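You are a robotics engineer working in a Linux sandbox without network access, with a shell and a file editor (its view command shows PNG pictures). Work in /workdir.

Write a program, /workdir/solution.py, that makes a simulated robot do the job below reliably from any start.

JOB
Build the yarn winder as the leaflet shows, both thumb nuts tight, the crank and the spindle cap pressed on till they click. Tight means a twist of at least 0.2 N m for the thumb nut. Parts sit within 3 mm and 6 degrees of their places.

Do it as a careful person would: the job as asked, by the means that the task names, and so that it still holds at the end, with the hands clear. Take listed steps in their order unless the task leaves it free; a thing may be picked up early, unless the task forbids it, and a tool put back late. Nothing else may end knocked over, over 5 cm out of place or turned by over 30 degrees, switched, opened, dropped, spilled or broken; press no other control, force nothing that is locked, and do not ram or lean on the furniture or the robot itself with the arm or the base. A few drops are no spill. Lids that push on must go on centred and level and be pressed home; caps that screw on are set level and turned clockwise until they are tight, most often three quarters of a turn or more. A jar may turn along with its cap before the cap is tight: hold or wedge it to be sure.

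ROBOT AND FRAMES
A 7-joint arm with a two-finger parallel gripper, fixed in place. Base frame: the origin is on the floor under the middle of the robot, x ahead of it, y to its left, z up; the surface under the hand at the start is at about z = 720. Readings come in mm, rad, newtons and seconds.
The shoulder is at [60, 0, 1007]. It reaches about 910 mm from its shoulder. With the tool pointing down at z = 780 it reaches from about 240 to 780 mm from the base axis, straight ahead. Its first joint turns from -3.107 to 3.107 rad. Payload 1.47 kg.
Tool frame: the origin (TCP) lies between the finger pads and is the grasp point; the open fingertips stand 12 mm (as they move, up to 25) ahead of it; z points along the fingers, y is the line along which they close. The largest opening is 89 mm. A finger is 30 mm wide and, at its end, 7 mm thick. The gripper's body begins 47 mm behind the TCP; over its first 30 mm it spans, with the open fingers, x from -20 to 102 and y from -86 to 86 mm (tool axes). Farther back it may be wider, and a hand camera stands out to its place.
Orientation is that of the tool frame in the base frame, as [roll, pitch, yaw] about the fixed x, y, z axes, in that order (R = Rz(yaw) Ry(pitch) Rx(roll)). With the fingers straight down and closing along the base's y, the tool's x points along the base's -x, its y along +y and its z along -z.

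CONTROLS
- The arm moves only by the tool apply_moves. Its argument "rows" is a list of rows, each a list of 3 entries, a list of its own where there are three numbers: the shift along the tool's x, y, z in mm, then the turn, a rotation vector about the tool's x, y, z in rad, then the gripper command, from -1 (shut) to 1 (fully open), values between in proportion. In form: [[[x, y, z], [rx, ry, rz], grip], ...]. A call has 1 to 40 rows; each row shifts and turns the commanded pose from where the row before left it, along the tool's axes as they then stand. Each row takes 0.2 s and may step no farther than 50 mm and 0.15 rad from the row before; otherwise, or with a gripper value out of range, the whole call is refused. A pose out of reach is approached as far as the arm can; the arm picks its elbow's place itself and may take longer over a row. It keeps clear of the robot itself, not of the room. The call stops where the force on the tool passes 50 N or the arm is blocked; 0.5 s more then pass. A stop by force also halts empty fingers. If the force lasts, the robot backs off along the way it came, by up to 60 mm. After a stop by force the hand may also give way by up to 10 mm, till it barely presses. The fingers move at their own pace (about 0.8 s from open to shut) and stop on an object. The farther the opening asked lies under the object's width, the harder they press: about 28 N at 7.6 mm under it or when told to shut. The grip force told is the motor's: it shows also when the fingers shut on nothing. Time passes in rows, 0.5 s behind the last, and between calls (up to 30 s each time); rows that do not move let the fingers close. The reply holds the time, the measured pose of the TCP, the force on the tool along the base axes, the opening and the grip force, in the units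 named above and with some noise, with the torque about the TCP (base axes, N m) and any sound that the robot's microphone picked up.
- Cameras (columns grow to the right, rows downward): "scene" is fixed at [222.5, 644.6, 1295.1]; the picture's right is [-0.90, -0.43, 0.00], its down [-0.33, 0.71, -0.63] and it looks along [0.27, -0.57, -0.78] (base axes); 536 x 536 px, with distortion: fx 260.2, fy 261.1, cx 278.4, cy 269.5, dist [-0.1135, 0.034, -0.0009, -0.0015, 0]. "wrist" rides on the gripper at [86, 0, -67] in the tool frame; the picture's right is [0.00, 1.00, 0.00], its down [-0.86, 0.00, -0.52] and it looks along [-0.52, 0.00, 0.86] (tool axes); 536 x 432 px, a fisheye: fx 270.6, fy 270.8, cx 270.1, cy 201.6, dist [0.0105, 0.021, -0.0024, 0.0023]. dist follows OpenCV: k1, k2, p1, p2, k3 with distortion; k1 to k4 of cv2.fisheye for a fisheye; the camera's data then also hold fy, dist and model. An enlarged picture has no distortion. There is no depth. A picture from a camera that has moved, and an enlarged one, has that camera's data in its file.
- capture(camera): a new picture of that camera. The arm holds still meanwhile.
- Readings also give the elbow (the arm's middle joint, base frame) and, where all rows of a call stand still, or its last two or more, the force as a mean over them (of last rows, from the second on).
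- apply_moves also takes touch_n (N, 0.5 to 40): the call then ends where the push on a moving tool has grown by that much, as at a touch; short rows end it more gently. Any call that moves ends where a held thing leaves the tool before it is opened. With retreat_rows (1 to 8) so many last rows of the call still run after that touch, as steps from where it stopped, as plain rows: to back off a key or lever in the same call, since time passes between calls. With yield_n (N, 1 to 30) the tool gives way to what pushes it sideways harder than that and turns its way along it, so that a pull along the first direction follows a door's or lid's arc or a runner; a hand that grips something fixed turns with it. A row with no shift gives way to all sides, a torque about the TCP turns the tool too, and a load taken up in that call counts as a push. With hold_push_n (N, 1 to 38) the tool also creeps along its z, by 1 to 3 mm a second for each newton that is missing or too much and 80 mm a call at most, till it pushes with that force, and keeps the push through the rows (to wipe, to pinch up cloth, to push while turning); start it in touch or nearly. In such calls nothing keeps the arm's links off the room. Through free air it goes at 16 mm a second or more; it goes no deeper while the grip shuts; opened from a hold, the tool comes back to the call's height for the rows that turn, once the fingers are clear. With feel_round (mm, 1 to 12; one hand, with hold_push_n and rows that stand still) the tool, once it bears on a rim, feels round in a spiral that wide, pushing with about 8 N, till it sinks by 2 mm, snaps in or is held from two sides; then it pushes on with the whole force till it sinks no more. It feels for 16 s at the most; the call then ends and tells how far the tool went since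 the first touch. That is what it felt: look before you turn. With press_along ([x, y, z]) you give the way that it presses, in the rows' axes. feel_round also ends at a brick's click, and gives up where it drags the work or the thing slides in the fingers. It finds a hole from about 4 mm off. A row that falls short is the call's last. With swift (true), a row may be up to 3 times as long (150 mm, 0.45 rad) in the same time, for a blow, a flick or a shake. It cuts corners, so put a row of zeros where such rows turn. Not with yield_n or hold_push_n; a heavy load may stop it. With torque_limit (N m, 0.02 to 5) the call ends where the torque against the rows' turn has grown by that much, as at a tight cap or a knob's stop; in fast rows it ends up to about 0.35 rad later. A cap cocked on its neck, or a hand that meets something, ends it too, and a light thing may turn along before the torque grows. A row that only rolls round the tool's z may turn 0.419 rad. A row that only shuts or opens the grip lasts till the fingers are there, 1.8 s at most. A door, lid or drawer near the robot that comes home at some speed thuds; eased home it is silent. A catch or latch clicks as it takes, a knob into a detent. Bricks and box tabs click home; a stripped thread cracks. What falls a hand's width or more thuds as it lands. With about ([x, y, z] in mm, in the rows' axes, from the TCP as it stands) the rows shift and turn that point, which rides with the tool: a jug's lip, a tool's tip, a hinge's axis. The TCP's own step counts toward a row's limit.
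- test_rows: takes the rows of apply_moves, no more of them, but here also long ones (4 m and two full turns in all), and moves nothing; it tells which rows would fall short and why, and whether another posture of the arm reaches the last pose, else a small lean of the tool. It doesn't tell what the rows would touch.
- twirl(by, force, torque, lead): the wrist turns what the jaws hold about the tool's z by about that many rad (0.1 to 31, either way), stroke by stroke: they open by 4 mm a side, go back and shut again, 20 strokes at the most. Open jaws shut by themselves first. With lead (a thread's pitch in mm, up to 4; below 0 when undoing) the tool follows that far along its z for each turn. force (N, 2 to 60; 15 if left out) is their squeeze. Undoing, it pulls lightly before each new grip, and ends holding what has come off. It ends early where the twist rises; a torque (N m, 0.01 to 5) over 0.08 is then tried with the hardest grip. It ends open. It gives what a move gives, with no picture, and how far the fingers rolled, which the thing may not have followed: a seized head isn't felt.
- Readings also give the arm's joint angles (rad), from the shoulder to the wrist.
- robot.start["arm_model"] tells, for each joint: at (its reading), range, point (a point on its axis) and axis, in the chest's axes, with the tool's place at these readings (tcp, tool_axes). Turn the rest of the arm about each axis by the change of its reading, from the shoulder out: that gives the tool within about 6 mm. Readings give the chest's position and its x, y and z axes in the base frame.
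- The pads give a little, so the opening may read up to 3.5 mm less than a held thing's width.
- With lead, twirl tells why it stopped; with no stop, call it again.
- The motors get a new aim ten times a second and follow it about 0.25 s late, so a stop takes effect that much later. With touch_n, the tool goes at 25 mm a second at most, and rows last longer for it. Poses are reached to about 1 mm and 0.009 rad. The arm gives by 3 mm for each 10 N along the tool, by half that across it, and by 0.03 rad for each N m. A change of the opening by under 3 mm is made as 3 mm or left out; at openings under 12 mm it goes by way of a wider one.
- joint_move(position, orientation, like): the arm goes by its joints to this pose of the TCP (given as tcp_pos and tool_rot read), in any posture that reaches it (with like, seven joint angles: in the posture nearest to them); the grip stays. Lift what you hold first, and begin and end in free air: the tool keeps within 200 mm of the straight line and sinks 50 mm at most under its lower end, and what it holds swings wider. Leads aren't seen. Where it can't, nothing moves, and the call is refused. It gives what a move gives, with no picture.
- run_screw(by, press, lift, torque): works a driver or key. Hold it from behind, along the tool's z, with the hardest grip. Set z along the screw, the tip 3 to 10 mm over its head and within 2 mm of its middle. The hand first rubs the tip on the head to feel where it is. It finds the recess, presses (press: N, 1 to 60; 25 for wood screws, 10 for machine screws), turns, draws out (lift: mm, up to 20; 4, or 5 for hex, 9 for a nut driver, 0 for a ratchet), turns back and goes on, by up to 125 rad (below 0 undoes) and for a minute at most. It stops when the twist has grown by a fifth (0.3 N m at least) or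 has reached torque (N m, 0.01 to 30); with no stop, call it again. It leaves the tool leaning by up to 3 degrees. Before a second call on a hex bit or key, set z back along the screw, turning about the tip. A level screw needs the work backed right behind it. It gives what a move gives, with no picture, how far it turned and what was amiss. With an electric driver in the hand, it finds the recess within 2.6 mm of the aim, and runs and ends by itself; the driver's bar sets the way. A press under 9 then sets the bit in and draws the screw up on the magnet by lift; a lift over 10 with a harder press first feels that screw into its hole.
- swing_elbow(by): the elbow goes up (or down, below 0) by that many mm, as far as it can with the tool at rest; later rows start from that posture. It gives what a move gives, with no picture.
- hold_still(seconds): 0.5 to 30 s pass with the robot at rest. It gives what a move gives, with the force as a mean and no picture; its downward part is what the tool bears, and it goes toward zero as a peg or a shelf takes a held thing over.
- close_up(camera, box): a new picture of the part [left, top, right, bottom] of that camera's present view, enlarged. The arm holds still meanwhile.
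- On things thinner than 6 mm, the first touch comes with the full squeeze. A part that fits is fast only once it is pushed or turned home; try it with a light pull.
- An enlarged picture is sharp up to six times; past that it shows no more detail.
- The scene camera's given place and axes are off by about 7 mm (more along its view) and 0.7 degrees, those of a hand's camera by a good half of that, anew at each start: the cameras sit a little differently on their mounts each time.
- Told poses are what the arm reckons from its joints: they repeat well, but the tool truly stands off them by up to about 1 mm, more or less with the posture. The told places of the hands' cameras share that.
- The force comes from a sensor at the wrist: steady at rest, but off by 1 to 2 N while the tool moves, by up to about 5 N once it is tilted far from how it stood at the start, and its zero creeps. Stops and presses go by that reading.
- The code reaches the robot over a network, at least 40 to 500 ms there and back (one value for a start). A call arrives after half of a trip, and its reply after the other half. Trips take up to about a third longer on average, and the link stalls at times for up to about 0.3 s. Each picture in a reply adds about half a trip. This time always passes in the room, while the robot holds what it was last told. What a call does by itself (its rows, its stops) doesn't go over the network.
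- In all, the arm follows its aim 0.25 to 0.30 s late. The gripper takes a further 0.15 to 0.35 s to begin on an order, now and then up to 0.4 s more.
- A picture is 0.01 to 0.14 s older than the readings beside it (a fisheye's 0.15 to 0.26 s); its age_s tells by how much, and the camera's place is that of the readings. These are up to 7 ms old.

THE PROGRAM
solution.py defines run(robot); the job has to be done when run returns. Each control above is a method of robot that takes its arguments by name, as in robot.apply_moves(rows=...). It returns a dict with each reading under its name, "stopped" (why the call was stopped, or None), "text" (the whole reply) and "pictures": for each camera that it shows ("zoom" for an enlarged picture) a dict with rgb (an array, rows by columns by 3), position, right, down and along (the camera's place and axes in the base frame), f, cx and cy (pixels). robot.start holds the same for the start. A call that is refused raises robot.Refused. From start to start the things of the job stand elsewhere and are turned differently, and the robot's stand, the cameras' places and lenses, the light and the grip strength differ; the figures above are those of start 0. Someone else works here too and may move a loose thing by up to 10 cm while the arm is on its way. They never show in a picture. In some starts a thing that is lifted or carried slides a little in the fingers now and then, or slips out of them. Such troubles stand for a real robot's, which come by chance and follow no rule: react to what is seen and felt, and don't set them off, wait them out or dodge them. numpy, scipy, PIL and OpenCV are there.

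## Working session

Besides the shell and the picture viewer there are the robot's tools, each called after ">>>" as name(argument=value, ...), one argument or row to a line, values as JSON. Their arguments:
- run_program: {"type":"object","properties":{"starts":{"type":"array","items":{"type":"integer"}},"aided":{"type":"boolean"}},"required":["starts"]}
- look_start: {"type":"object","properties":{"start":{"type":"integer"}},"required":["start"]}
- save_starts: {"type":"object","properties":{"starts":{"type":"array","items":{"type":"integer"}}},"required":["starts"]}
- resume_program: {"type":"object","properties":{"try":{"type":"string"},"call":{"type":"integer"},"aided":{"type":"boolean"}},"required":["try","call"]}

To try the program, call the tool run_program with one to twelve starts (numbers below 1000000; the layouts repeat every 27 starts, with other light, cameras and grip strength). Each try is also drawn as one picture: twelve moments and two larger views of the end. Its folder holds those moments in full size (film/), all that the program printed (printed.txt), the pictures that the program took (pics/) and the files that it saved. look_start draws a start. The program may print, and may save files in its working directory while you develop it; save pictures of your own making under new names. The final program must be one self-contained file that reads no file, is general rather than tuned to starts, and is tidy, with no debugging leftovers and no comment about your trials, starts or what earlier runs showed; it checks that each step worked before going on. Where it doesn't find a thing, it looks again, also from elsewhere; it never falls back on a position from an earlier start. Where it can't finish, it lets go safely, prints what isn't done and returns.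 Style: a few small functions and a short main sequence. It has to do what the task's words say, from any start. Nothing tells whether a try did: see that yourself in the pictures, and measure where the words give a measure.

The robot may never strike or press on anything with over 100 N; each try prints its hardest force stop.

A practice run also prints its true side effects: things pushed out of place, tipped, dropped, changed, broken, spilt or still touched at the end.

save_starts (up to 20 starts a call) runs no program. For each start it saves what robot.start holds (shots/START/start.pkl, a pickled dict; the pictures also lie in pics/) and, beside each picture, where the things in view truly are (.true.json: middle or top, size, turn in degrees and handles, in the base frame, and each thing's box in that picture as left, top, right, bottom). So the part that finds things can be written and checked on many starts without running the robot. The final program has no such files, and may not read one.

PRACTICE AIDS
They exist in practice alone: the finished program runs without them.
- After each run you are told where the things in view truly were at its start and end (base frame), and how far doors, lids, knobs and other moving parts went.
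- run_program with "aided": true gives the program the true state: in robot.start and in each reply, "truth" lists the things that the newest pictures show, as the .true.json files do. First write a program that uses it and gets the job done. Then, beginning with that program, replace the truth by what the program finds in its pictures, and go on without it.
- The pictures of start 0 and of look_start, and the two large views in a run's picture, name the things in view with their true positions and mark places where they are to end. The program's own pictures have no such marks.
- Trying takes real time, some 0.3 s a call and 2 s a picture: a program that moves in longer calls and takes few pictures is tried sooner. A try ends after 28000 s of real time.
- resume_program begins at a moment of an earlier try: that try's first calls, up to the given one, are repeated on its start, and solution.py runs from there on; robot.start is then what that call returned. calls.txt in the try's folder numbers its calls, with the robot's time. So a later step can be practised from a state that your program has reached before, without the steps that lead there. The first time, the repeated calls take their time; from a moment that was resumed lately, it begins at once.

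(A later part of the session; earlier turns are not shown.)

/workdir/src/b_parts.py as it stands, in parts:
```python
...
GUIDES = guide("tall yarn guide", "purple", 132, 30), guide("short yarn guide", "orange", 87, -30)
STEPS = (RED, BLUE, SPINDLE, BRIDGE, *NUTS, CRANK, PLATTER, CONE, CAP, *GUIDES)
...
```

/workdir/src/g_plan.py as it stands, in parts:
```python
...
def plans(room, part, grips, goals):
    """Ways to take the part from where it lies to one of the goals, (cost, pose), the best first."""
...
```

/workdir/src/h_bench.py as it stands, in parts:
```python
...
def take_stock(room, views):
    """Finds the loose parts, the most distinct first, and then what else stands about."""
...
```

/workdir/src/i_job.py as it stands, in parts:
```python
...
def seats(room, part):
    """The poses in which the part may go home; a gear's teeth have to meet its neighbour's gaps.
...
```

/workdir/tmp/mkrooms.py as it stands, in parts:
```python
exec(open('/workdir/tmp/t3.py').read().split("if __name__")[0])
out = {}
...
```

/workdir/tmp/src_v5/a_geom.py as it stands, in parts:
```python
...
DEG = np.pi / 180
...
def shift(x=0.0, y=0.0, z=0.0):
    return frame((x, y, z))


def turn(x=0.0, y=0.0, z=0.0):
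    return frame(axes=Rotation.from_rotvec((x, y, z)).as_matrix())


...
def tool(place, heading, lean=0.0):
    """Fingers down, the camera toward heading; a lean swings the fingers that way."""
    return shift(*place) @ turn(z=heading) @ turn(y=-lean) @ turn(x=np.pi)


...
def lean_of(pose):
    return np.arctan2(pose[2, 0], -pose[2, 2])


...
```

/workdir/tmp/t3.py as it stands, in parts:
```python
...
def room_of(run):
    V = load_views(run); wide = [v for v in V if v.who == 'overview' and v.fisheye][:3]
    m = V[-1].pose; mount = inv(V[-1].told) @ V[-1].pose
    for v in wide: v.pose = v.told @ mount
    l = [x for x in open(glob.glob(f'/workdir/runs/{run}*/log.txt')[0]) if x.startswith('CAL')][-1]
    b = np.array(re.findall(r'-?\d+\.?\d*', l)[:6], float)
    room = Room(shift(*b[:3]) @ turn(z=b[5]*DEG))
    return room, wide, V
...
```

```bash
cd /workdir && cat src/i_job.py; cat z_dev.py
```

```text
# ---------------------------------------------------------------- handling parts

SPOTS = np.r_[0, 0, 0.9 * np.exp(1j * np.pi / 3 * np.array([0, 3, 1, 4, 2, 5])), 1.7 * np.exp(5j * np.pi / 6 * np.arange(12))]


def seats(room, part):
    """The poses in which the part may go home; a gear's teeth have to meet its neighbour's gaps.

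    A guide that has fallen over may first be stood in its hole in any turn.
    """
    seat = room.base @ part.seat
    mate = {BLUE: RED, SPINDLE: BLUE}.get(part)
    if mate:
        mate_turn = yaw(inv(room.base) @ room.things[mate][1])
        seat = seat @ turn(z=np.pi + (np.pi - mate_turn * mate.turns) / part.turns)
    poses = [(0, seat @ turn(z=2 * np.pi * k / part.turns)) for k in range(part.turns)]
    if part in GUIDES and room.things[part][1][2, 2] < 0.9:
        poses += [(5, seat @ way) for way in turned(UPRIGHT, 24)]
    return poses


def spare_places(room, part, attitude):
    """Poses on free stretches of the table, well within reach, as (cost, pose)."""
    taken = ~room.top | (np.maximum(room.relief(room.others(part)), room.clutter) > 1)
    free, reach = distance_to(taken, room.grid.cell), norm(room.grid.places - SHOULDER[:2], axis=2)
    merit = np.minimum(free, 80) - abs(reach - 500) / 8 - norm(room.grid.places - room.base[:2, 3], axis=2) / 20
    merit[free < 45] -= 100
    places, best = [], merit.max()
    for _ in range(5):
        cell = np.unravel_index(merit.argmax(), merit.shape)
        spot = room.grid.places[cell]
        ways = [shift(*spot - middle(part, way)[:2], TABLE) @ way for way in turned(attitude, 24)]
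        places += [((best - merit[cell]) / 20, way) for way in ways
                   if extent(part)[1] < 100 or free[room.grid.cells(carry(way, skin(part.shape, 4)))].min() > 6]
        merit[norm(room.grid.places - spot, axis=2) < 60] = -np.inf
    return places


def fit_for_next(room, part, places):
    """Those places from which the hand can take the part on: to its seat if it stands there, else upright."""
    space, there = Space(room, room.others(part)), places[0][1]
    if there[2, 2] > 0.99:
        options = [(cost + easiest(seats(room, part), grasp, width, space)[0], width, grasp)
                   for cost, width, grasp in grasps(room, part, part.grips, (there, room.base @ part.seat))]
    else:
        upright = shift(*there[:2, 3], TABLE + 12 * (part in SQUAT))
        options = list(grasps(room, part, part.grips + part.spare_grips, (there, upright)))
    options = sorted(options, key=lambda option: option[0])[:12]
    rated = [(cost + min([more + easiest([(0, pose)], grasp, width, space)[0] for more, width, grasp in options],
                         default=np.inf), pose) for cost, pose in places]
    return [place for place in rated if place[0] < np.inf]


def choose(arm, room, part, grips, goals):
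    """The best plan that the arm can follow, or None."""
    for plan in plans(room, part, grips, goals) if goals else ():
        over = [shift(z=60) @ plan.pick, plan.pick, shift(z=80) @ plan.pick, shift(z=part.entry + 30) @ plan.place, plan.place]
        if arm.can_follow([pose for a, b in zip([arm.aim, *over], over) for pose in between(a, b, 4)]):
            return plan
    return None


def hover(arm, room, pose):
    """Takes the tool straight over the pose."""
    approach(arm, room, pose)
    arm.line(frame((*pose[:2, 3], arm.aim[2, 3]), pose[:3, :3]))


def reach_down(arm, room, pose):
    hover(arm, room, pose)
    if not arm.line(pose, 1 / 9, touch_n=6) and arm.pose[2, 3] > pose[2, 3] + 2:
        raise Trouble("the hand met something")


def still_there(arm, room, part, pose, within):
    again, support = fit_part([close_look(arm, part, pose)], room, part, pose, 3)
    if support < 0.25 or norm(middle(part, again) - middle(part, pose)) > within:
        raise Trouble("it has moved")
    return again


def take(arm, room, part, plan):
    """Grasps the part, looking at it again on the way down and before closing."""
    planned = room.things[part][1]
    arm.set_fingers(plan.opening)
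    approach(arm, room, plan.pick @ shift(z=-75))
    pose = still_there(arm, room, part, planned, 5)
    reach_down(arm, room, pose @ inv(planned) @ plan.pick)
    pose = still_there(arm, room, part, pose, 2)
    room.handled.add(part)
    arm.set_fingers(0)
    if not -5 < arm.width - plan.width < 3:
        arm.set_fingers(plan.opening)
        raise Trouble("the grasp missed")
    del room.things[part]
    held = inv(arm.pose) @ pose
    arm.part, arm.part_width = part, arm.width
    arm.held = shift(y=(inv(plan.pick) @ planned)[1, 3] - held[1, 3]) @ held


def measure_held(arm, room):
    """Fits the part as it sits between the pads, where it may have slid down or swung.

    Its size in the picture says little about its distance, so a shift along the ray is fitted but not kept.
    """
    part, pads, down = arm.part, shift(z=15), unit(-arm.pose[2, :3] * (1, 0, 1))
    view = close_look(arm, part, shift(z=-4) @ arm.pose @ arm.held, 38)
    ray = unit(middle(part, arm.pose @ arm.held) - view.pose[:3, 3])

    def fit(held, search):
        moved = lambda x: shift(*x[:3] @ [down, Y, np.cross(Y, down)]) @ pads @ turn(*x[3:6]) @ inv(pads) @ held
        sigma = [2, 0.3, 0.5, 0.004, 0.03, 0.003 if part.round else 0.01, 1.5]
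        poses = lambda x, view: (shift(*x[6] * ray) @ arm.pose @ moved(x), view.pose)
        x, support = fit_edges([view], part.shape, poses, sigma, search, room.others())
        return moved(x), support

    fits = [(*fit(shift(*slide * down) @ arm.held, 4), slide) for slide in (0, 4, 8, 12)]
    held, support = fit(max(fits, key=lambda entry: entry[1] - entry[2] / 200)[0], 3)
    if support > 0.3:
        arm.held = held


def sighted(arm, room, part, seat):
    """The seat as the camera sees it from here, by the thing that takes the part."""
    host = {CRANK: RED, PLATTER: SPINDLE, CONE: SPINDLE, CAP: SPINDLE}.get(part, "base")
    shape, pose = room.things[host]
    if host != "base":
        pose = frame((room.base @ host.seat)[:3, 3], turn(z=yaw(pose))[:3, :3])
    view = arm.look(carry(seat, (0, 0, part.entry if part is not BRIDGE else 0)), 130)
    others = [*room.others(host), (part.shape, arm.pose @ arm.held)]
    x, support = fit_edges([view], shape, lambda x, view: (shift(*x) @ pose, view.pose), [0.7, 0.7, 0.3], 0, others)
    return shift(*x[:2]) @ seat if support > 0.3 else seat


def let_go(arm, room):
    part, arm.part = arm.part, None
    room.things[part] = part.shape, arm.pose @ arm.held
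    arm.set_fingers(arm.width + 15)
    approach(arm, room, arm.aim)


def gap_over(arm, seat):
    return (arm.pose @ arm.held)[2, 3] - seat[2, 3]


def lower(arm, seat, force):
    """Lowers the held part till it bears, at most a little past its seat; it creeps at first."""
    way = gap_over(arm, seat) + 3
    depths = np.r_[np.arange(1, min(way, 7)), np.arange(7, way, 2.5), way]
    arm.follow([shift(z=-depth) @ arm.aim for depth in depths], touch_n=force)


def set_down(arm, room, place):
    part = arm.part
    approach(arm, room, place @ inv(arm.held))
    measure_held(arm, room)
    hover(arm, room, place @ inv(arm.held))
    lower(arm, place, 4)
    let_go(arm, room)
    room.things[part] = part.shape, place
    if part in SQUAT:
        room.dropped.add(part)


def move_aside(arm, room, part):
    """Sets the part down in a free place: upright, or else as near to upright as can be.

    A squat part that is turned over may be let go a little over the table, as the fingers jut out under it.
    """
    here = room.things[part][1]
    ways = fallen(part) + [resting(part, turn(y=tilt * DEG)) for tilt in part.tipping]
    for attitude in sorted(ways, key=lambda way: -way[2, 2]):
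        places = spare_places(room, part, attitude)
        if places and (abs(attitude[2, 2]) < 0.15 or attitude[2, 2] > 0.99 and part.turns == 1):
            places = fit_for_next(room, part, places)
        for lift in (0, 4, 8, 12, 16) if part in SQUAT and attitude[2, 2] > here[2, 2] + 0.3 else (0,):
            goals = [(cost, shift(z=lift) @ pose) for cost, pose in places]
            if plan := choose(arm, room, part, part.grips + part.spare_grips, goals):
                take(arm, room, part, plan)
                return set_down(arm, room, plan.place @ inv(plan.pick) @ here)
    raise Trouble("there is no way to grasp it")


def rock(arm, seat, angle):
    """Turns the held gear to and fro under a light push, so that its teeth find the gaps."""
    angles = np.r_[np.linspace(0, angle, 6), np.linspace(angle, -angle, 12)]
    arm.push(3, [seat @ turn(z=swing) @ inv(seat) @ arm.aim for swing in angles])


def slide_on(arm, room, seat):
    """Takes the held part down to its seat, or a nut to the start of its thread.

    Where it stands up on something, it is lifted a little and tried at spots round about.
    """
    part, level, lowest, tries = arm.part, arm.part.entry, arm.part.entry, 0
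    enough = 7.5 if part in NUTS else 4 if part in (CRANK, CAP) else 2
    while tries < len(SPOTS):
        arm.settle(shift(SPOTS[tries].real, SPOTS[tries].imag, level + 3) @ seat @ inv(arm.held))
        lower(arm, seat, 7)
        if gap_over(arm, seat) > enough:
            if part in (BLUE, SPINDLE) and 5 < gap_over(arm, seat) < 12:
                rock(arm, seat, np.pi / part.turns)
            elif tries % 7 == 2:
                arm.push(10, feel_round=3)
            elif tries % 7 == 1:
                measure_held(arm, room)
        tries += 1
        if norm((inv(seat) @ arm.pose @ arm.held)[:2, 3]) < 6:
            if gap_over(arm, seat) < enough:
                return
            level, tries = gap_over(arm, seat), 1 if gap_over(arm, seat) < lowest - 3 else tries
            lowest = min(lowest, level)
    raise Trouble("it does not go on")


def put_on(arm, room, part, plan):
    seat = plan.place @ inv(plan.pick) @ room.things[part][1]
    take(arm, room, part, plan)
    approach(arm, room, shift(z=part.entry + 12) @ seat @ inv(arm.held))
    measure_held(arm, room)
    reach_down(arm, room, shift(z=part.entry + 12) @ seat @ inv(arm.held))
    seat, arm.clicked = sighted(arm, room, part, seat), False
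    slide_on(arm, room, seat)
    if part in (CRANK, CAP) and not arm.clicked:
        arm.push(19)
    height = max(gap_over(arm, seat), 0) if part in NUTS else 0
    let_go(arm, room)
    room.things[part] = part.shape, shift(z=height) @ seat


# ---------------------------------------------------------------- fastening

def nut_grasp(seat, heading, lean):
    """The fingers round a nut, with their lowest corners 4 mm over the bridge."""
    return tool(carry(seat, (0, 0, 10)), heading, lean) @ shift(z=6 - 16 * np.tan(abs(lean)) - fingertip(26))


def nut_stroke(room, part, seat):
    """A long clockwise sweep of the hand round the nut that meets nothing, as poses."""
    space, sweeps = Space(room, room.others(part, BRIDGE)), []
    for lean in (0, -10, 10, -15, 15):
        poses = [nut_grasp(seat, bearing(seat[:3, 3]) + swing, lean * DEG) for swing in np.arange(2.8, -2.8, -0.1)]
        risks = [space.risk(limb_at(pose, 36, 26)) if awkwardness(pose) < np.inf else np.inf for pose in poses]
        for first, count in product(range(len(poses)), range(6, 25)):
            if first + count <= len(poses):
                cost = 40 / count + max(risks[first:first + count]) + abs(lean) / 10 + abs(first + count / 2 - 28) / 100
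                sweeps.append((cost, poses[first:first + count]))
    cost, sweep = min(sweeps, key=lambda entry: entry[0])
    if cost == np.inf:
        raise Trouble("there is no room to turn it")
    return sweep


def wind_back(arm, sweep):
    """Opens the fingers round the nut, goes back to the start of the sweep and shuts them."""
    nearest = np.argmin([abs(wrap(heading_of(pose) - heading_of(arm.aim))) for pose in sweep])
    arm.set_fingers(36)
    arm.aim_here()
    arm.follow(sweep[nearest::-1])
    arm.set_fingers(0)
    if not 22 < arm.width < 29:
        raise Trouble("it is not on its post")


def peak_twist(arm, sweep):
    """Turns the nut in small steps till it takes 0.3 N m; gives the highest twist read."""
    arm.note(arm.robot.hold_still(seconds=1))
    zero, peak = arm.reply["wrist_torque"][2], 0.0
    for count, pose in enumerate(pose for a, b in zip(sweep, sweep[1:9]) for pose in between(a, b, 0.4)):
        arm.follow([pose])
        peak = max(peak, arm.reply["wrist_torque"][2] - zero)
        if peak >= 0.3 or count > 6 and peak < 0.06:
            break
    return peak


def screw_down(arm, room, part):
    sweep = nut_stroke(room, part, frame((*room.things[part][1][:2, 3], TABLE + part.seat[2, 3])))
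    sinking, peaks = [shift(z=-0.8 * k / len(sweep)) @ pose for k, pose in enumerate(sweep)], []
    arm.set_fingers(36)
    reach_down(arm, room, sweep[len(sweep) // 2])
    for _ in range(700 // len(sweep)):
        wind_back(arm, sweep)
        if not arm.follow(sinking, torque_limit=0.17):
            wind_back(arm, sweep)
            peaks.append(peak_twist(arm, sweep))
            if max(peaks) > 0.27 or sum(peak > 0.22 for peak in peaks) > 2:
                arm.set_fingers(36)
                room.things[part] = part.shape, frame((*room.things[part][1][:2, 3], TABLE + part.seat[2, 3]))
                return
    raise Trouble("it does not come tight")


def press_home(arm, room, part):
    """Presses on the part's top with the shut fingers till it clicks."""
    top = carry(room.things[part][1], (0, 0, 14 if part is CRANK else 18))
    arm.set_fingers(0)
    pose = tool(top + (fingertip(0) + 5) * Z, yaw(room.base) + np.pi / 2)
    reach_down(arm, room, pose)
    arm.line(shift(z=-12) @ pose, 1 / 16, touch_n=4)
    for force in (20, 28, 36):
        if not arm.clicked:
            arm.push(force)
    if not arm.clicked:
        raise Trouble("it does not click")


# ---------------------------------------------------------------- the job

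def height_on_seat(room, part):
    """How far the part stands over its seat, if it is in line with it and rightly turned."""
    miss = inv(room.base @ part.seat) @ room.things[part][1]
    askew = abs(wrap(yaw(miss), 2 * np.pi / part.turns)) if part.turns < 3 else 0
    return miss[2, 3] if norm(miss[:2, 3]) < 2.7 and miss[2, 2] > 0.99 and askew < 5 * DEG else np.inf


def make_safe(arm, room):
    """Puts down whatever the hand holds, and lifts the hand clear."""
    part = arm.part
    try:
        arm.check_hold()
        if part:
            attitude = resting(part, frame(axes=(arm.pose @ arm.held)[:3, :3]))
            places = spare_places(room, part, shift(z=4) @ attitude)
            pose = easiest(places, inv(arm.held), round(arm.part_width), Space(room, room.others()))[1]
            set_down(arm, room, shift(z=-4) @ (places[0][1] if pose is None else pose @ arm.held))
    except Slipped:
        arm.part = None
        room.things[part] = part.shape, shift(*(arm.pose @ arm.held)[:2, 3], TABLE)
        room.dropped.add(part)
    arm.set_fingers(max(arm.opening, arm.width + 8))
    approach(arm, room, shift(z=30) @ arm.aim)


def fit_on(arm, room, part):
    """Looks where the part is and takes it a stage on, till it is seen to be home and is fast."""
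    tight, troubles = False, []
    for _ in range(20):
        try:
            locate(arm, room, part)
            height = height_on_seat(room, part)
            if part in NUTS and height < 8.5 and not (tight and height < 3):
                screw_down(arm, room, part)
                tight = True
            elif part in (CRANK, CAP) and height < 6 and not arm.clicked:
                press_home(arm, room, part)
            elif -6 < height < 3:
                return
            elif plan := choose(arm, room, part, part.grips, seats(room, part)):
                put_on(arm, room, part, plan)
            else:
                move_aside(arm, room, part)
        except (Trouble, arm.robot.Refused) as trouble:
            print(f"{part.name}: {trouble}")
            troubles.append(str(trouble))
            make_safe(arm, room)
            if troubles.count(str(trouble)) > 3:
                break
    raise Trouble(f"the {part.name} could not be fitted")


def run(robot):
    arm, room, left = Arm(robot), None, list(STEPS)
    try:
        room = survey(arm)
        while left:
            fit_on(arm, room, left[0])
            left.pop(0)
    except (Trouble, robot.Refused) as trouble:
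        print(f"Stopped: {trouble}. Not done: {', '.join(part.name for part in left)}.")
    if room:
        make_safe(arm, room)
        approach(arm, room, shift(z=80) @ arm.aim)
    if not left:
        print("The yarn winder is built.")


# ==== development hooks (not part of the final program)
import pickle as _pk, sys as _sys
np.set_printoptions(precision=2, suppress=True, linewidth=200)
_log = open("log.txt", "w") if __name__ != "solution_check" else None
_n = [0]
def L(*a): print(*a, file=_log, flush=True)
def _d(P): return "(%.1f %.1f %.1f h%.1f l%.1f)" % (*P[:3, 3], heading_of(P) / DEG, np.arcsin(np.clip(P[2, 0], -1, 1)) / DEG)
_KNOWN = {'stopped','text','clock','tcp_pos','tool_rot','ft_force','wrist_torque','grip_width','gripper_force','joint angles','elbow','chest position','chest axes','truth','pictures','scene','wrist','arm_model'}
class _Robot:
    def __init__(s, r): s._r = r; s.start = r.start; s.Refused = r.Refused; s.k = 0
    def __getattr__(s, name):
        def call(**kw):
            rep = getattr(s._r, name)(**kw); s.k += 1
            who = [f.f_code.co_name for f in (_sys._getframe(i) for i in range(1, 6))]
            who = [w for w in who if w not in ("follow", "line", "set_fingers", "push", "call", "<lambda>", "w", "rest")][:2]
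            if name == "test_rows": L("  #%d test" % s.k, rep["text"][:200])
            elif "tcp_pos" in rep and (name != "hold_still" or kw["seconds"] > .5):
                P = frame(rep["tcp_pos"], Rotation.from_euler("xyz", rep["tool_rot"]).as_matrix())
                L("  #%d" % s.k, "<".join(who), name[:5], len(kw.get("rows", "")), {k: v for k, v in kw.items() if k not in ("rows", "position", "orientation", "like")} or "", "t%.0f" % rep["clock"], _d(P), "F", rep["ft_force"], "T", rep["wrist_torque"], "w", rep["grip_width"], rep["stopped"] or "",
                  {k: v for k, v in rep.items() if k not in _KNOWN and not k.startswith(("joints", "hardest", "mean force"))} or "", ("q", np.round(rep["joint angles"], 1).tolist(), round(rep["elbow"][2])) if "approach" in who else "")

            return rep
        return call
_fit = fit_edges
_fits = []
def fit_edges(views, shape, poses, sigma, search, others=()):
    x, sup = _fit(views, shape, poses, sigma, search, others)
    if _sys._getframe(2).f_code.co_name in ("<genexpr>", "<listcomp>") or _sys._getframe(1).f_code.co_name == "fit" and search == 4: return x, sup
    _n[0] += 1; name = next((p.name for p in STEPS if p.shape is shape), "base"); who = _sys._getframe(2).f_code.co_name
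    L("  fit%d" % _n[0], who, name, np.array(x) * np.where(np.array(sigma) < .2, 1e3, 1) * (np.array(sigma) > 0), "sup %.2f" % sup, "" if who == "calibrate" else poses(x, views[-1])[0][:3, 3])
    v = views[-1]; pose, cam = poses(x, v); im = v.rgb[:, :, ::-1].copy()
    for u in outline(v, shape, pose, cam, others)[1]: cv2.circle(im, (int(u[0] * 16), int(u[1] * 16)), 14, (0, 255, 0), -1, cv2.LINE_AA, 4)
    cv2.putText(im, "%d %s %s %.2f" % (_n[0], who, name, sup), (4, 24), 0, .8, (255, 255, 255), 2)
    cv2.imwrite("fit%03d.jpg" % _n[0], im)
    return x, sup
def _wrapf(name, show):
    f = globals()[name]
    def w(*a, **k):
        r = f(*a, **k); show(r, *a); return r
    globals()[name] = w
def _cv(v): return dict(rgb=v.rgb, told=v.told, pose=v.pose, focal=v.focal, centre=v.centre, dist=v.dist, fisheye=v.fisheye, tool=v.cover[0][1] if v.cover else None, width=float(v.cover[0][0][-3].low[1] * 2) if v.cover else None)
_views = []
_look = Arm.look
def _look2(self, *a):
    v = _look(self, *a); c = _cv(v); c["call"] = self.robot.k; c["who"] = _sys._getframe(1).f_code.co_name; del c["rgb"]; _views.append(c); return v
Arm.look = _look2
_wrapf("choose", lambda r, arm, room, part, *a: L("PLAN", part.name, r and ("%.1f" % r.cost, r.width, _d(r.pick), _d(r.place))))
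_wrapf("take_stock", lambda r, room, *a: L("STOCK", {getattr(k, "name", k): np.round(v[1][:2, 3]).tolist() for k, v in room.things.items()}))
_wrapf("calibrate", lambda r, arm, *a: L("CAL", step_of(r[0]) * [1, 1, 1, 1, 1, 1 / DEG], step_of(arm.mount) * [1, 1, 1, 1e3, 1e3, 1e3]))
_wrapf("peak_twist", lambda r, *a: L("PEAK %.2f" % r))
_wrapf("nut_stroke", lambda r, *a: L("SWEEP", len(r), _d(r[0]), _d(r[-1])))
_wrapf("height_on_seat", lambda r, room, part: L("AT", part.name, "%.1f" % r, (inv(room.base) @ room.things[part][1])[:3, 3], "tilt %.0f" % (np.arccos(np.clip(room.things[part][1][2, 2], -1, 1)) / DEG)))
_wrapf("lower", lambda r, arm, seat, f: L("GAP", arm.part.name, (inv(seat) @ arm.pose @ arm.held)[:3, 3]))
_wrapf("identify", lambda r, arm, room, part, g: L("IDENT", part.name, g[:3, 3], r[0][:3, 3], "tilt %.0f" % (np.arccos(np.clip(r[0][2, 2], -1, 1)) / DEG), "%.2f" % r[1]))
_mh = measure_held
def measure_held(arm, room):
    h = arm.held; _mh(arm, room); L("HELD", arm.part.name, step_of(shift(z=-15) @ arm.held @ inv(h) @ shift(z=15)) * [1, 1, 1, 1e3, 1e3, 1e3])
DROPS = {}
_rng = None
_follow = Arm.follow
def _follow2(self, poses, **o):
    global _rng
    if _rng is None: _rng = np.random.default_rng(int(abs(self.robot.start["pictures"]["scene"]["rgb"].astype(int).sum())) + SEED)
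    if self.part and DROPS.get(self.part.name.split()[-1] if "gear" not in self.part.name[-4:] else self.part.name.split()[0], 0) > 0 and len(poses) > 4 and _sys._getframe(1).f_code.co_name == "approach":
        key = self.part.name.split()[-1] if "gear" not in self.part.name[-4:] else self.part.name.split()[0]; DROPS[key] -= 1
        k = int(_rng.integers(1, len(poses) - 1)); rows = self.rows(poses[:k + 2])
        for r in rows[max(k - 2, 0):]: r[2] = float(min(1, 2 * (self.width + 8) / OPEN - 1))
        self.note(self.robot.apply_moves(rows=rows)); self.aim = poses[:k + 2][-1]; L("DROP", self.part.name)
        return _follow(self, [self.aim])
    return _follow(self, poses, **o)
Arm.follow = _follow2
SEED = 0
_fit_on = fit_on
def fit_on(arm, room, part):
    try: _fit_on(arm, room, part)
    except Trouble as t:
        L("FAILED", part.name)
        if not DROPS or part in STEPS[:4]: raise
        print("FAILED", part.name)
#DROPLINE
_run = run
def run(robot):
    try: _run(_Robot(robot))
    finally: _pk.dump(_views, open("views.pkl", "wb"))
```

```bash
cd /workdir && for s in 18 21 22; do echo == $s; grep -n -E "tall|test|IDENT" runs/025_start$s/log.txt | tail -42 | cut -c1-230 | grep -v "^[0-9]*:  fit" | tail -24; done; cat lg.sh show.sh; cat tmp/t3.py; cat tmp/mc.py
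```

```text
== 18
1609:  #1645 test every row is in reach
1610:PLAN tall yarn guide ('2.4', 5, '(591.1 64.8 860.6 h-41.2 l0.0)', '(645.3 267.3 859.4 h45.2 l0.0)')
1621:DROP tall yarn guide
1636:IDENT tall yarn guide [584.11  87.44 749.95] [604.14  68.14 749.99] tilt 0 0.16
1641:IDENT tall yarn guide [593.11  27.44 749.95] [590.13  64.74 728.88] tilt 0 0.77
1642:AT tall yarn guide inf [ 261.74 -152.49    8.08] tilt 0
1643:  #1688 test every row is in reach
1644:PLAN tall yarn guide ('2.4', 5, '(590.7 64.1 861.5 h-23.8 l-0.3)', '(645.3 267.3 859.4 h45.2 l0.0)')
1655:DROP tall yarn guide
1670:IDENT tall yarn guide [644.11 198.44 727.95] [592.16 161.43 728.29] tilt 89 0.63
1671:AT tall yarn guide inf [194.99 -82.52   7.49] tilt 89
1672:PLAN tall yarn guide None
1673:PLAN tall yarn guide None
1679:AT tall yarn guide inf [194.49 -82.43   7.49] tilt 89
1680:PLAN tall yarn guide None
1681:PLAN tall yarn guide None
1687:AT tall yarn guide inf [194.98 -82.72   7.49] tilt 89
1688:PLAN tall yarn guide None
1689:PLAN tall yarn guide None
1695:AT tall yarn guide inf [194.66 -82.71   7.49] tilt 89
1696:PLAN tall yarn guide None
1697:PLAN tall yarn guide None
1700:FAILED tall yarn guide
1704:  #1746 test every row is in reach
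== 21
1416:  #1496 test every row is in reach
1417:PLAN tall yarn guide ('19.4', 16, '(667.6 178.7 751.3 h126.2 l11.3)', '(289.7 415.6 747.4 h60.0 l0.0)')
1428:DROP tall yarn guide
1444:IDENT tall yarn guide [547.24 100.93 727.95] [604.03  74.9  727.95] tilt 90 0.48
1450:IDENT tall yarn guide [601.24  67.93 727.95] [603.86  74.7  727.92] tilt 90 0.48
1455:IDENT tall yarn guide [604.24  94.93 727.95] [603.98  74.89 728.54] tilt 90 0.62
1456:AT tall yarn guide inf [ 262.28 -135.09    8.54] tilt 90
1457:PLAN tall yarn guide None
1458:PLAN tall yarn guide None
1464:AT tall yarn guide inf [ 261.93 -134.96    8.54] tilt 90
1465:PLAN tall yarn guide None
1466:  #1550 test every row is in reach
1467:PLAN tall yarn guide ('21.6', 16, '(564.9 85.4 749.0 h-18.1 l0.3)', '(533.9 160.4 748.7 h105.0 l-0.0)')
1479:HELD tall yarn guide [-0.71  0.84 -0.27 -1.13 -0.37 -7.09]
1483:GAP tall yarn guide [ 0.68 -0.33 -0.34]
1490:AT tall yarn guide inf [ 119.17 -104.21    8.16] tilt 90
1491:PLAN tall yarn guide None
1492:PLAN tall yarn guide None
1498:AT tall yarn guide inf [ 119.1  -103.7     8.16] tilt 90
1499:PLAN tall yarn guide None
1500:PLAN tall yarn guide None
1503:FAILED tall yarn guide
1507:  #1585 test every row is in reach
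== 22
1344:AT tall yarn guide inf [ 251.44 -126.45    8.89] tilt 0
1345:  #1423 test every row is in reach
1346:PLAN tall yarn guide ('2.3', 5, '(565.2 196.5 860.6 h-17.4 l0.0)', '(609.7 373.2 857.7 h45.0 l-0.0)')
1357:DROP tall yarn guide
1374:IDENT tall yarn guide [632.66 301.67 727.95] [587.78 256.23 727.93] tilt 90 0.57
1375:AT tall yarn guide inf [225.21 -68.24   8.82] tilt 90
1376:  #1461 test every row is in reach
1377:PLAN tall yarn guide ('27.9', 16, '(617.4 284.4 750.8 h43.7 l-20.0)', '(615.6 351.1 766.0 h105.0 l70.0)')
1388:DROP tall yarn guide
1405:IDENT tall yarn guide [659.66 370.67 727.95] [627.02 316.7  727.57] tilt 90 0.62
1406:AT tall yarn guide inf [210.25   2.27   8.46] tilt 90
1407:PLAN tall yarn guide None
1408:PLAN tall yarn guide None
1414:AT tall yarn guide inf [209.86   1.97   8.46] tilt 90
1415:PLAN tall yarn guide None
1416:PLAN tall yarn guide None
1422:AT tall yarn guide inf [210.09   2.29   8.46] tilt 90
1423:PLAN tall yarn guide None
1424:PLAN tall yarn guide None
1430:AT tall yarn guide inf [209.86   2.29   8.46] tilt 90
1431:PLAN tall yarn guide None
1432:PLAN tall yarn guide None
1435:FAILED tall yarn guide
1439:  #1520 test every row is in reach
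#!/bin/bash
# lg.sh run pattern before after
sed -E "s/; the commanded pose.*//; s/\{'stopped in row[^}]*\}//; s/\('q', //; s/ apply / /; s/the force on the tool changed by as much as was asked/TOUCH/; s/fit_resting/rest/" /workdir/runs/$1*/log.txt | grep -v " test " | grep -E -B${3:-0} -A${4:-0} "$2" | cut -c1-${5:-190}
#!/bin/bash
# show.sh run from-pattern [lines] [width]
sed -n "/$2/,\$p" /workdir/runs/$1*/log.txt | grep -v " test " | sed -E "s/; the commanded pose[^{]*//; s/, 'stopped in row[^}]*\}//; s/\{'stopped in row[^}]*\}//; s/\('q', .*//; s/ apply / /; s/'press_along': \[[^]]*\]//; s/the force on the tool changed by as much as was asked/TOUCH/; s/ T \[[^]]*\]//" | head -${3:-40} | cut -c1-${4:-170}
exec(open('/workdir/dev.py').read())
import re
def room_of(run):
    V = load_views(run); wide = [v for v in V if v.who == 'overview' and v.fisheye][:3]
    m = V[-1].pose; mount = inv(V[-1].told) @ V[-1].pose
    for v in wide: v.pose = v.told @ mount
    l = [x for x in open(glob.glob(f'/workdir/runs/{run}*/log.txt')[0]) if x.startswith('CAL')][-1]
    b = np.array(re.findall(r'-?\d+\.?\d*', l)[:6], float)
    room = Room(shift(*b[:3]) @ turn(z=b[5]*DEG))
    return room, wide, V
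if __name__ == '__main__':
  for run in sys.argv[1:]:
    room, wide, V = room_of(run)
    scan = Scan(wide, room.grid); room.measure(scan)
    for _, pose in islice(likeliest(room, scan, GUIDE_STAND, turned(UPRIGHT, 60)), 1):
        room.note(GUIDES[0], pose @ GUIDE_SOCKETS[GUIDES[0]]); room.note(GUIDES[1], pose @ GUIDE_SOCKETS[GUIDES[1]])
    print(run)
    for part in (RED, BLUE, PLATTER, CONE, SPINDLE, BRIDGE, CRANK, *NUTS, CAP):
        c = list(islice(likeliest(room, scan, part.shape, all_turns(part, laid_out(part))), 3))
        print('  ', part.name, [('%.2f' % s, p[:2, 3].round().tolist()) for s, p in c])
        if c: room.note(part, c[0][1])
    sheet([v.rgb[:, :, ::-1] for v in wide], 3, 536)
"""mc.py part-indices n seed : drop parts at random and see whether the planner gets them home"""
exec(open('/workdir/dev.py').read())
ROOMS = pickle.load(open('/workdir/tmp/rooms.pkl', 'rb')); BY = {p.name: p for p in STEPS}
FIX = {'base': BASE, 'block': GUIDE_BLOCK, 'rest': BRIDGE_REST}
def make_room(run, part):
    d = ROOMS[run]; room = Room(d['base']); g = room.grid; room.__dict__.update(d); room.grid = g; room.clutter = d['clutter'].copy(); room.handled = {part}
    room.things = {BY.get(k, k): (BY[k].shape if k in BY else FIX[k], v) for k, v in d['things'].items()}
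    for p in STEPS[:STEPS.index(part)]: room.things[p] = p.shape, room.base @ p.seat
    return room
class FakeArm:
    aim = tool((400, 300, 1000), .6)
    def can_follow(self, poses): return True
steps = []
def take(arm, room, part, plan): steps.append('%s w%.0f l%.0f/%.0f c%.0f' % ('', plan.width, lean_of(plan.pick) / DEG, lean_of(plan.place) / DEG, plan.cost)); arm.part = part
def set_down(arm, room, place):
    part = arm.part; up = max(fallen(part) + laid_out(part), key=lambda w: -abs(w[2, 2] - place[2, 2]))
    low = carry(place, skin(part.shape, 2))[:, 2].min() - TABLE; steps[-1] += ' t%.0f h%.0f' % (np.arccos(np.clip(place[2, 2], -1, 1)) / DEG, low)
    if part not in (BRIDGE,): place = shift(z=-low) @ place
    if abs(up[2, 2] - place[2, 2]) > .09: place = shift(*place[:2, 3], TABLE) @ (resting(part, turn(y=50 * DEG)) if part in NUTS else UPRIGHT)
    room.things[part] = part.shape, place
def solve(room, part):
    arm = FakeArm(); steps.clear()
    for _ in range(5):
        plan = choose(arm, room, part, part.grips, seats(room, part))
        if plan: take(arm, room, part, plan); return True
        try: move_aside(arm, room, part)
        except Trouble: return False
    return False
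def drop(room, part, rng):
    a, b = room.things[part][1][:2, 3], (room.base @ part.seat)[:2, 3]
    H = np.maximum(room.relief(room.others(part)), room.clutter); ways = [w for w in fallen(part) if not (part is RED and w[2, 2] < 0)]
    way = turn(z=rng.uniform(0, 7)) @ ways[rng.integers(len(ways))]; way = shift(*-middle(part, way)[:2]) @ way
    pts = carry(way, skin(part.shape, 3)); free = lambda p: H[room.grid.cells(pts[:, :2] + p)].max() < 1 and room.top[room.grid.cells(pts[:, :2] + p)].all()
    for n in range(100000):
        p = a + (b - a) * rng.uniform(0, 1) + rng.normal(0, 25 + n / 10, 2)
        if free(p): break
    d = unit(rng.normal(size=2))
    for _ in range(int(rng.exponential(70 if abs(way[2, 2]) < .5 and part in (CAP, CONE, *NUTS) else 25))):
        if not free(p + d): break
        p = p + d
    return shift(*p, TABLE) @ way
if __name__ == '__main__':
    for i in map(int, sys.argv[1].split(',')):
        part = STEPS[i]; res = []; t = time.time(); fails = []
        for k in range(int(sys.argv[2])):
            rng = np.random.default_rng([i, k, int(sys.argv[3])]); run = list(ROOMS)[rng.integers(len(ROOMS))]
            room = make_room(run, part)
            if part not in room.things: continue
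            P = drop(room, part, rng); room.things[part] = part.shape, P
            ok = solve(room, part); tilt = round(np.arccos(np.clip(P[2, 2], -1, 1)) / DEG); res.append((tilt, ok, len(steps)))
            if not ok: fails.append((run, P, len(steps)))
            if not ok or len(sys.argv) > 4: print('   ', 'ok  ' if ok else 'FAIL', k, run, 'tilt', tilt, (inv(room.base) @ P)[:2, 3].round(), 'r%.0f' % norm(P[:2, 3] - SHOULDER[:2]), steps, flush=True)
        pickle.dump(fails, open(f'/workdir/tmp/fails{i}.pkl', 'wb'))
        print(part.name, {t_: '%d/%d (%.1f steps)' % (sum(r[1] for r in res if r[0] == t_), sum(r[0] == t_ for r in res), np.mean([r[2] for r in res if r[0] == t_])) for t_ in sorted({r[0] for r in res})}, '%.0fs' % (time.time() - t), flush=True)
```

```bash
cd /workdir && cat dev.py | head -70; cat > tmp/t6.py <<'E'
exec(open('/workdir/tmp/t3.py').read().split("if __name__")[0])
def room_at(run, part):
    room, wide, V = room_of(run); take_stock(room, wide)
    for p in STEPS[:STEPS.index(part)]: room.things[p] = p.shape, room.base @ p.seat
    room.handled = set(STEPS[:STEPS.index(part) + 1])
    return room, V
class FakeArm:
    aim = tool((400, 300, 1000), .6)
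    def can_follow(self, poses): return True
if __name__ == '__main__':
  for run, foot, mid in (('025_start18', (592.16,161.43), (643,203)), ('025_start22', (627.02,316.7), (663,372))):
    part = GUIDES[0]; room, V = room_at(run, part)
    d = np.array(mid) - foot
    for roll in (0, 30, 60, 90, 120, 150):
        P = shift(*foot, 728) @ turn(z=np.arctan2(d[1], d[0])) @ turn(y=np.pi/2) @ turn(z=roll*DEG)
        room.things[part] = part.shape, P
        pl = plans(room, part, part.grips, seats(room, part))
        print(run, roll, [('%.1f' % p.cost, p.width, round(lean_of(p.pick)/DEG), round(lean_of(p.place)/DEG)) for p in pl[:2]])
E
python3 tmp/t6.py
```

```text
"""offline helpers: exec the sources"""
import glob, json, pickle, sys, time
for _f in sorted(glob.glob('/workdir/src/[a-y]_*.py')): exec(compile(open(_f).read(), _f, 'exec'))
np.set_printoptions(precision=2, suppress=True, linewidth=160)
def pic(run, n):
    f = glob.glob(f'/workdir/runs/{run}*/pics/{n:03d}_*.json')[0]
    c = {k: (np.array(v) if isinstance(v, list) else v) for k, v in json.load(open(f)).items()}
    c['rgb'] = cv2.imread(f[:-4]+'png')[:, :, ::-1].copy(); return c
def draw(view, shape, pose, s=1, img=None, col=(0,255,0), others=()):
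    im = cv2.resize(view.rgb[:, :, ::-1], None, fx=s, fy=s, interpolation=cv2.INTER_CUBIC) if img is None else img
    for u in outline(view, shape, pose, view.pose, others)[1]:
        cv2.circle(im, (int(((u[0]+.5)*s-.5)*16), int(((u[1]+.5)*s-.5)*16)), 14, col, -1, cv2.LINE_AA, 4)
    return im
def sheet(ims, cols, size, out='/workdir/tmp/a.png'):
    o = []
    for a in ims:
        h, w = a.shape[:2]; s = size/max(h, w); a = cv2.resize(a, (int(w*s), int(h*s)), interpolation=cv2.INTER_AREA)
        b = np.zeros((size, size, 3), np.uint8); b[:a.shape[0], :a.shape[1]] = a; o.append(b)
    while len(o) % cols: o.append(o[0]*0)
    cv2.imwrite(out, np.vstack([np.hstack(o[i:i+cols]) for i in range(0, len(o), cols)]))
def fit_dims(views, make, D, pose, sigma, search=3, rounds=(3,2,1.5,1,.7,.5,.5)):
    """coordinate-wise dims fit by numeric derivative of edge points (same count assumed)"""
    keys = list(D); d = np.array([D[k] for k in keys], float); d0=d.copy()
    pose, sup = fit_pose(views, make(D), pose, sigma, search)
    errs=[np.zeros(3) for v in views]
    for mm in rounds:
        A=[];b=[];W=[]; n=len(d)+6+3*len(views)
        for i,v in enumerate(views):
            def px(z, keep=None):
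                P=shift(*(errs[i]+z[len(d)+6+3*i:][:3]))@pose@nudge(z[len(d):len(d)+6]); sh=make(dict(zip(keys,d+z[:len(d)])))
                p,t=joined([q.edges(carry(inv(P),v.pose[:3,3])) for q in sh]); return carry(P,p),carry(P,p+.1*t),sh,P
            w,w2,sh,P=px(np.zeros(n)); u=v.project(w); N=unit(v.project(w2)-u)[:,::-1]*(-1,1)
            k=v.shows(u)&in_sight(w,v.pose[:3,3],[(sh,P)]); sc=v.focal[0]/np.median(norm(w-v.pose[:3,3],axis=1))
            o,wt=nearest_edges(v,u[k],N[k],max(2,mm*sc)); J=np.zeros((k.sum(),n))
            for j in list(range(len(d)+6))+list(range(len(d)+6+3*i,len(d)+9+3*i)):
                for e in (1e-4,-1e-4):
                    q=px(np.eye(n)[j]*e)[0]
                    if len(q)==len(w): J[:,j]=((v.project(q)-u)*N).sum(1)[k]/e; break
            A.append(J/sc);b.append(o/sc);W.append(wt)
        A=np.vstack(A);b=np.concatenate(b);W=np.concatenate(W); pr=np.r_[[1.5]*len(d),np.maximum(sigma,1e-6),[.1]*3*len(views)]; z=np.zeros(n)
        cur=np.r_[d-d0,np.zeros(6),np.concatenate(errs)]
        for it in range(6):
            w=W/(1+((b-A@z)/max(.15,mm/2*.7**it))**2)**2/.3**2
            z=np.linalg.solve(A.T*w@A+np.diag(1/pr**2),A.T*w@b-cur/pr**2)
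        d=d+z[:len(d)]; pose=pose@nudge(z[len(d):len(d)+6]); errs=[e+z[len(d)+6+3*i:][:3] for i,e in enumerate(errs)]
    return dict(zip(keys,d.round(2).tolist())), pose
def load_survey(run):
    S = pickle.load(open(glob.glob(f'/workdir/runs/{run}/survey.pkl')[0], 'rb'))
    V = [View(s['pic'], cover=[(hand_shape(89, 12), s['tool'])]) for s in S[1:]]
    return S[0]['base'], View(S[0]['pic']), V[0::2], V[1::2]
def truth(start):
    T = {}
    for s in (start % 27, start % 27 + 27):
        for f in glob.glob(f'/workdir/shots/{s}/pics/*.true.json'):
            got = {}
            for t in json.load(open(f))['things']: got.setdefault(t['name'], []).append(t)
            for k, v in got.items():
                if len(v) > len(T.get(k, [])): T[k] = v
    return T
def room_pic(room):
    H = np.maximum(room.relief(room.others()), room.clutter)
    im = cv2.applyColorMap(np.clip(np.sqrt(H)*15, 0, 255).astype(np.uint8), cv2.COLORMAP_TURBO); im[~room.top] //= 3
    for n, o in room.walls: im[room.grid.places @ n[:2] < o] = 200
    return im[::-1, ::-1].copy()
def desc(P): return '(%.0f %.0f %.0f h%.0f l%.0f)' % (*P[:3,3], heading_of(P)/DEG, np.arcsin(P[2,0])/DEG)
def load_views(run):
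    d = glob.glob(f'/workdir/runs/{run}*')[0]; out = []
    files = sorted(f for f in glob.glob(d + '/pics/*.json') if not f.endswith('true.json'))
    meta = pickle.load(open(d + '/views.pkl', 'rb')); files = files[len(files) - len(meta):]
    for c, f in zip(meta, files):Traceback (most recent call last):
  File "/workdir/tmp/t6.py", line 12, in <module>
    part = GUIDES[0]; room, V = room_at(run, part)
                                ~~~~~~~^^^^^^^^^^^
  File "/workdir/tmp/t6.py", line 3, in room_at
    room, wide, V = room_of(run); take_stock(room, wide)
                    ~~~~~~~^^^^^
  File "<string>", line 4, in room_of
  File "<string>", line 74, in load_views
AssertionError: ('/workdir/runs/025_start18/pics/1001_wrist.json', array([[  0.84,  -0.52,  -0.16, 566.6 ],
       [ -0.55,  -0.8 ,  -0.25, 298.  ],
       [  0.  ,   0.3 ,  -0.96, 998.  ],
       [  0.  ,   0.  ,   0.  ,   1.  ]]), array([[  0.92,  -0.33,  -0.2 , 326.7 ],
       [ -0.39,  -0.79,  -0.48, 509.5 ],
       [  0.  ,   0.52,  -0.86, 832.2 ],
       [  0.  ,   0.  ,   0.  ,   1.  ]]))
```

```bash
cd /workdir && sed -n 1656,1672p runs/025_start18/log.txt | cut -c1-200;  sed -n 1389,1408p runs/025_start22/log.txt | cut -c1-200
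```

```text
  #1701 _follow2<approach apply 1  t3674 (626.7 199.2 894.7 h20.7 l0.2) F [1.0, -0.5, 1.5] T [0.09, 0.07, -0.01] w 0.0  {'stops so far': '2, the hardest at 50 N'} ('q', [0.4, 0.5, -0.1, 1.6, 0.0, 1.1,
  #1702 _follow2<make_safe apply 1  t3675 (626.7 199.1 894.8 h20.7 l0.2) F [0.8, -0.6, 1.4] T [0.1, 0.04, -0.02] w 8.1  {'stops so far': '2, the hardest at 50 N'} 
  #1703 _follow2<approach apply 2  t3676 (626.7 199.2 925.7 h20.7 l0.2) F [0.9, -0.4, 1.6] T [0.07, 0.05, 0.0] w 8.1  {'stops so far': '2, the hardest at 50 N'} ('q', [0.4, 0.5, -0.1, 1.5, 0.0, 1.1, -
  #1704 _follow2<approach apply 3  t3678 (638.3 203.0 956.8 h19.4 l14.0) F [0.7, -1.0, 1.2] T [0.13, 0.08, 0.03] w 8.1  {'stops so far': '2, the hardest at 50 N'} ('q', [0.4, 0.3, -0.1, 1.7, 0.0, 0.8,
  #1707 _follow2<approach apply 4  t3682 (638.5 203.1 1016.0 h19.4 l14.0) F [0.7, -0.9, 1.2] T [0.11, 0.08, 0.04] w 8.1  {'stops so far': '2, the hardest at 50 N'} ('q', [0.4, 0.3, -0.1, 1.6, 0.0, 1.0
  #1708 _follow2<untangle apply 3  t3683 (638.4 202.5 1097.8 h19.4 l13.9) F [0.8, -0.8, 1.2] T [0.1, 0.07, 0.04] w 8.1  {'stops so far': '2, the hardest at 50 N'} 
  #1709 take_posture<untangle joint 0  t3686 (374.2 248.2 1100.0 h38.2 l0.0) F [0.7, -0.8, 1.6] T [0.12, 0.03, -0.01] w 8.1  {'stops so far': '2, the hardest at 50 N'} 
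  #1710 _follow2<overview apply 4  t3688 (439.9 314.6 1049.0 h39.7 l28.1) F [0.8, -1.0, 1.1] T [0.11, 0.08, 0.09] w 8.1  {'stops so far': '2, the hardest at 50 N'} 
  #1713 _follow2<overview apply 14  t3694 (412.0 428.4 1028.8 h137.4 l18.1) F [1.2, -0.3, 1.9] T [0.01, 0.01, 0.02] w 8.1  {'stops so far': '2, the hardest at 50 N'} 
  #1716 _follow2<overview apply 26  t3701 (588.3 208.2 1028.5 h-65.1 l18.0) F [0.6, -0.7, 1.3] T [0.13, 0.07, -0.03] w 8.1  {'stops so far': '2, the hardest at 50 N'} 
  #1719 _follow2<approach apply 6  t3706 (590.6 154.2 899.7 h-72.5 l14.0) F [0.4, -0.4, 1.4] T [0.1, 0.03, -0.02] w 8.1  {'stops so far': '2, the hardest at 50 N'} ('q', [0.7, 0.4, -0.4, 1.8, -0.1, 1.
  #1722 _follow2<approach apply 14  t3712 (637.7 181.3 890.9 h17.6 l-0.1) F [0.6, -0.2, 1.3] T [0.04, 0.03, 0.0] w 8.1  {'stops so far': '2, the hardest at 50 N'} ('q', [0.4, 0.5, -0.1, 1.5, 0.0, 1.1,
  fit228 best_fit tall yarn guide [  0.64  -0.73   8.24  -0.     0.   -19.35] sup 0.53 [592.19 161.52 727.97]
  fit229 best_fit tall yarn guide [-0.    0.    0.03 -0.01 -0.   -0.05] sup 0.62 [592.16 161.42 728.32]
IDENT tall yarn guide [644.11 198.44 727.95] [592.16 161.43 728.29] tilt 89 0.63
AT tall yarn guide inf [194.99 -82.52   7.49] tilt 89
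PLAN tall yarn guide None
  #1474 _follow2<approach apply 1  t2975 (616.3 330.9 808.7 h85.4 l39.8) F [-0.3, -1.1, -0.6] T [0.22, -0.08, -0.05] w 0.0   ('q', [-0.2, 0.8, 0.7, 1.8, 0.4, 0.4, -1.5], 1184)
  #1475 _follow2<make_safe apply 1  t2976 (616.3 330.9 808.7 h85.4 l39.8) F [-0.5, -1.1, -0.6] T [0.22, -0.1, -0.06] w 8.1   
  #1476 _follow2<approach apply 3  t2978 (615.1 330.8 899.4 h85.3 l39.8) F [-0.2, -1.0, -0.9] T [0.21, -0.05, -0.04] w 8.1   ('q', [-0.2, 0.6, 0.7, 1.8, 0.4, 0.6, -1.4], 1225)
  #1477 _follow2<approach apply 2  t2979 (615.6 331.0 900.4 h85.4 l39.8) F [0.0, -1.2, -0.5] T [0.21, -0.04, -0.02] w 8.1   ('q', [-0.2, 0.6, 0.8, 1.8, 0.4, 0.6, -1.4], 1225)
  #1478 _follow2<approach apply 5  t2981 (615.9 341.4 957.0 h91.0 l14.0) F [-0.6, -0.4, -0.2] T [0.08, -0.07, -0.04] w 8.1   ('q', [0.1, 0.6, 0.5, 1.4, -0.1, 1.1, -1.0], 1222)
  #1481 _follow2<approach apply 4  t2984 (615.7 341.3 1017.1 h91.0 l14.1) F [-0.4, -0.5, 0.2] T [0.09, -0.06, -0.03] w 8.1   ('q', [0.1, 0.6, 0.5, 1.2, -0.1, 1.3, -1.0], 1225)
  #1482 _follow2<untangle apply 3  t2986 (616.1 341.9 1099.9 h91.0 l14.1) F [-0.3, -0.4, -0.3] T [0.09, -0.05, -0.03] w 8.1   
  #1483 take_posture<untangle joint 0  t2988 (327.0 297.0 1099.3 h48.1 l0.1) F [-0.6, 0.1, -0.2] T [0.01, -0.06, -0.01] w 8.1   
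  #1484 _follow2<overview apply 4  t2990 (406.1 418.4 1048.1 h50.3 l27.4) F [-0.2, -1.1, -0.2] T [0.17, -0.05, 0.0] w 8.1   
  #1487 _follow2<overview apply 14  t2994 (372.9 529.9 1027.7 h146.6 l18.1) F [-0.1, 0.0, 0.5] T [0.02, -0.05, -0.01] w 8.1   
  #1490 _follow2<overview apply 26  t3002 (558.6 318.8 1026.1 h-54.3 l18.1) F [-0.5, 0.4, -0.4] T [-0.08, -0.04, 0.0] w 8.1   
  #1493 _follow2<approach apply 6  t3006 (633.4 305.9 899.8 h-61.1 l13.9) F [-0.1, 0.3, 0.0] T [-0.04, 0.01, 0.0] w 8.1   ('q', [0.8, 0.7, -0.4, 1.3, 0.0, 1.2, 1.6], 1193)
  #1496 _follow2<approach apply 14  t3011 (671.8 340.6 890.7 h29.1 l0.2) F [-0.8, 0.3, -0.2] T [-0.02, -0.09, -0.01] w 8.1   ('q', [0.5, 1.0, 0.0, 0.8, -0.0, 1.4, 0.0], 1127)
  fit202 best_fit tall yarn guide [  0.01   0.01 -10.58  -0.     0.     0.03] sup 0.20 [660.41 370.33 727.93]
  fit203 best_fit tall yarn guide [-3.3   2.46 -1.34 -0.24 -0.26 39.32] sup 0.33 [625.77 317.87 726.44]
  fit204 best_fit tall yarn guide [-0.16 -0.03 -0.39 -0.23 -0.32  3.28] sup 0.62 [627.02 316.7  727.57]
IDENT tall yarn guide [659.66 370.67 727.95] [627.02 316.7  727.57] tilt 90 0.62
AT tall yarn guide inf [210.25   2.27   8.46] tilt 90
PLAN tall yarn guide None
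PLAN tall yarn guide None
```

```bash
cd /workdir && sed -i "s|files = sorted(f for f in glob.glob(d + '/pics/\*.json') if not f.endswith('true.json'))|files = sorted((f for f in glob.glob(d + '/pics/*.json') if not f.endswith('true.json')), key=lambda f: (int(f.split('/')[-1].split('_')[0]), f))|" dev.py && sed -n 68,85p dev.py && python3 tmp/t6.py
```

```text
    files = sorted((f for f in glob.glob(d + '/pics/*.json') if not f.endswith('true.json')), key=lambda f: (int(f.split('/')[-1].split('_')[0]), f))
    meta = pickle.load(open(d + '/views.pkl', 'rb')); files = files[len(files) - len(meta):]
    for c, f in zip(meta, files):
        p = {k: (np.array(v) if isinstance(v, list) else v) for k, v in json.load(open(f)).items()}
        p['rgb'] = cv2.imread(f[:-4] + 'png')[:, :, ::-1].copy()
        w = round(c['width']); v = View(p, cover=[(hand_shape(w, round(fingertip(w))), c['tool'])]); v.pose = c['pose']; v.call, v.who, v.tool, v.width = c['call'], c['who'], c['tool'], w
        assert norm(v.told - c['told']) < 0.5, (f, v.told, c['told'])
        out.append(v)
    return out
025_start18 0 []
025_start18 30 []
025_start18 60 []
025_start18 90 [('32.5', 5, -10, 80), ('32.5', 5, -10, 80)]
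025_start18 120 []
025_start18 150 []
025_start22 0 []
025_start22 30 []
025_start22 60 []
025_start22 90 []
025_start22 120 []
025_start22 150 []
```

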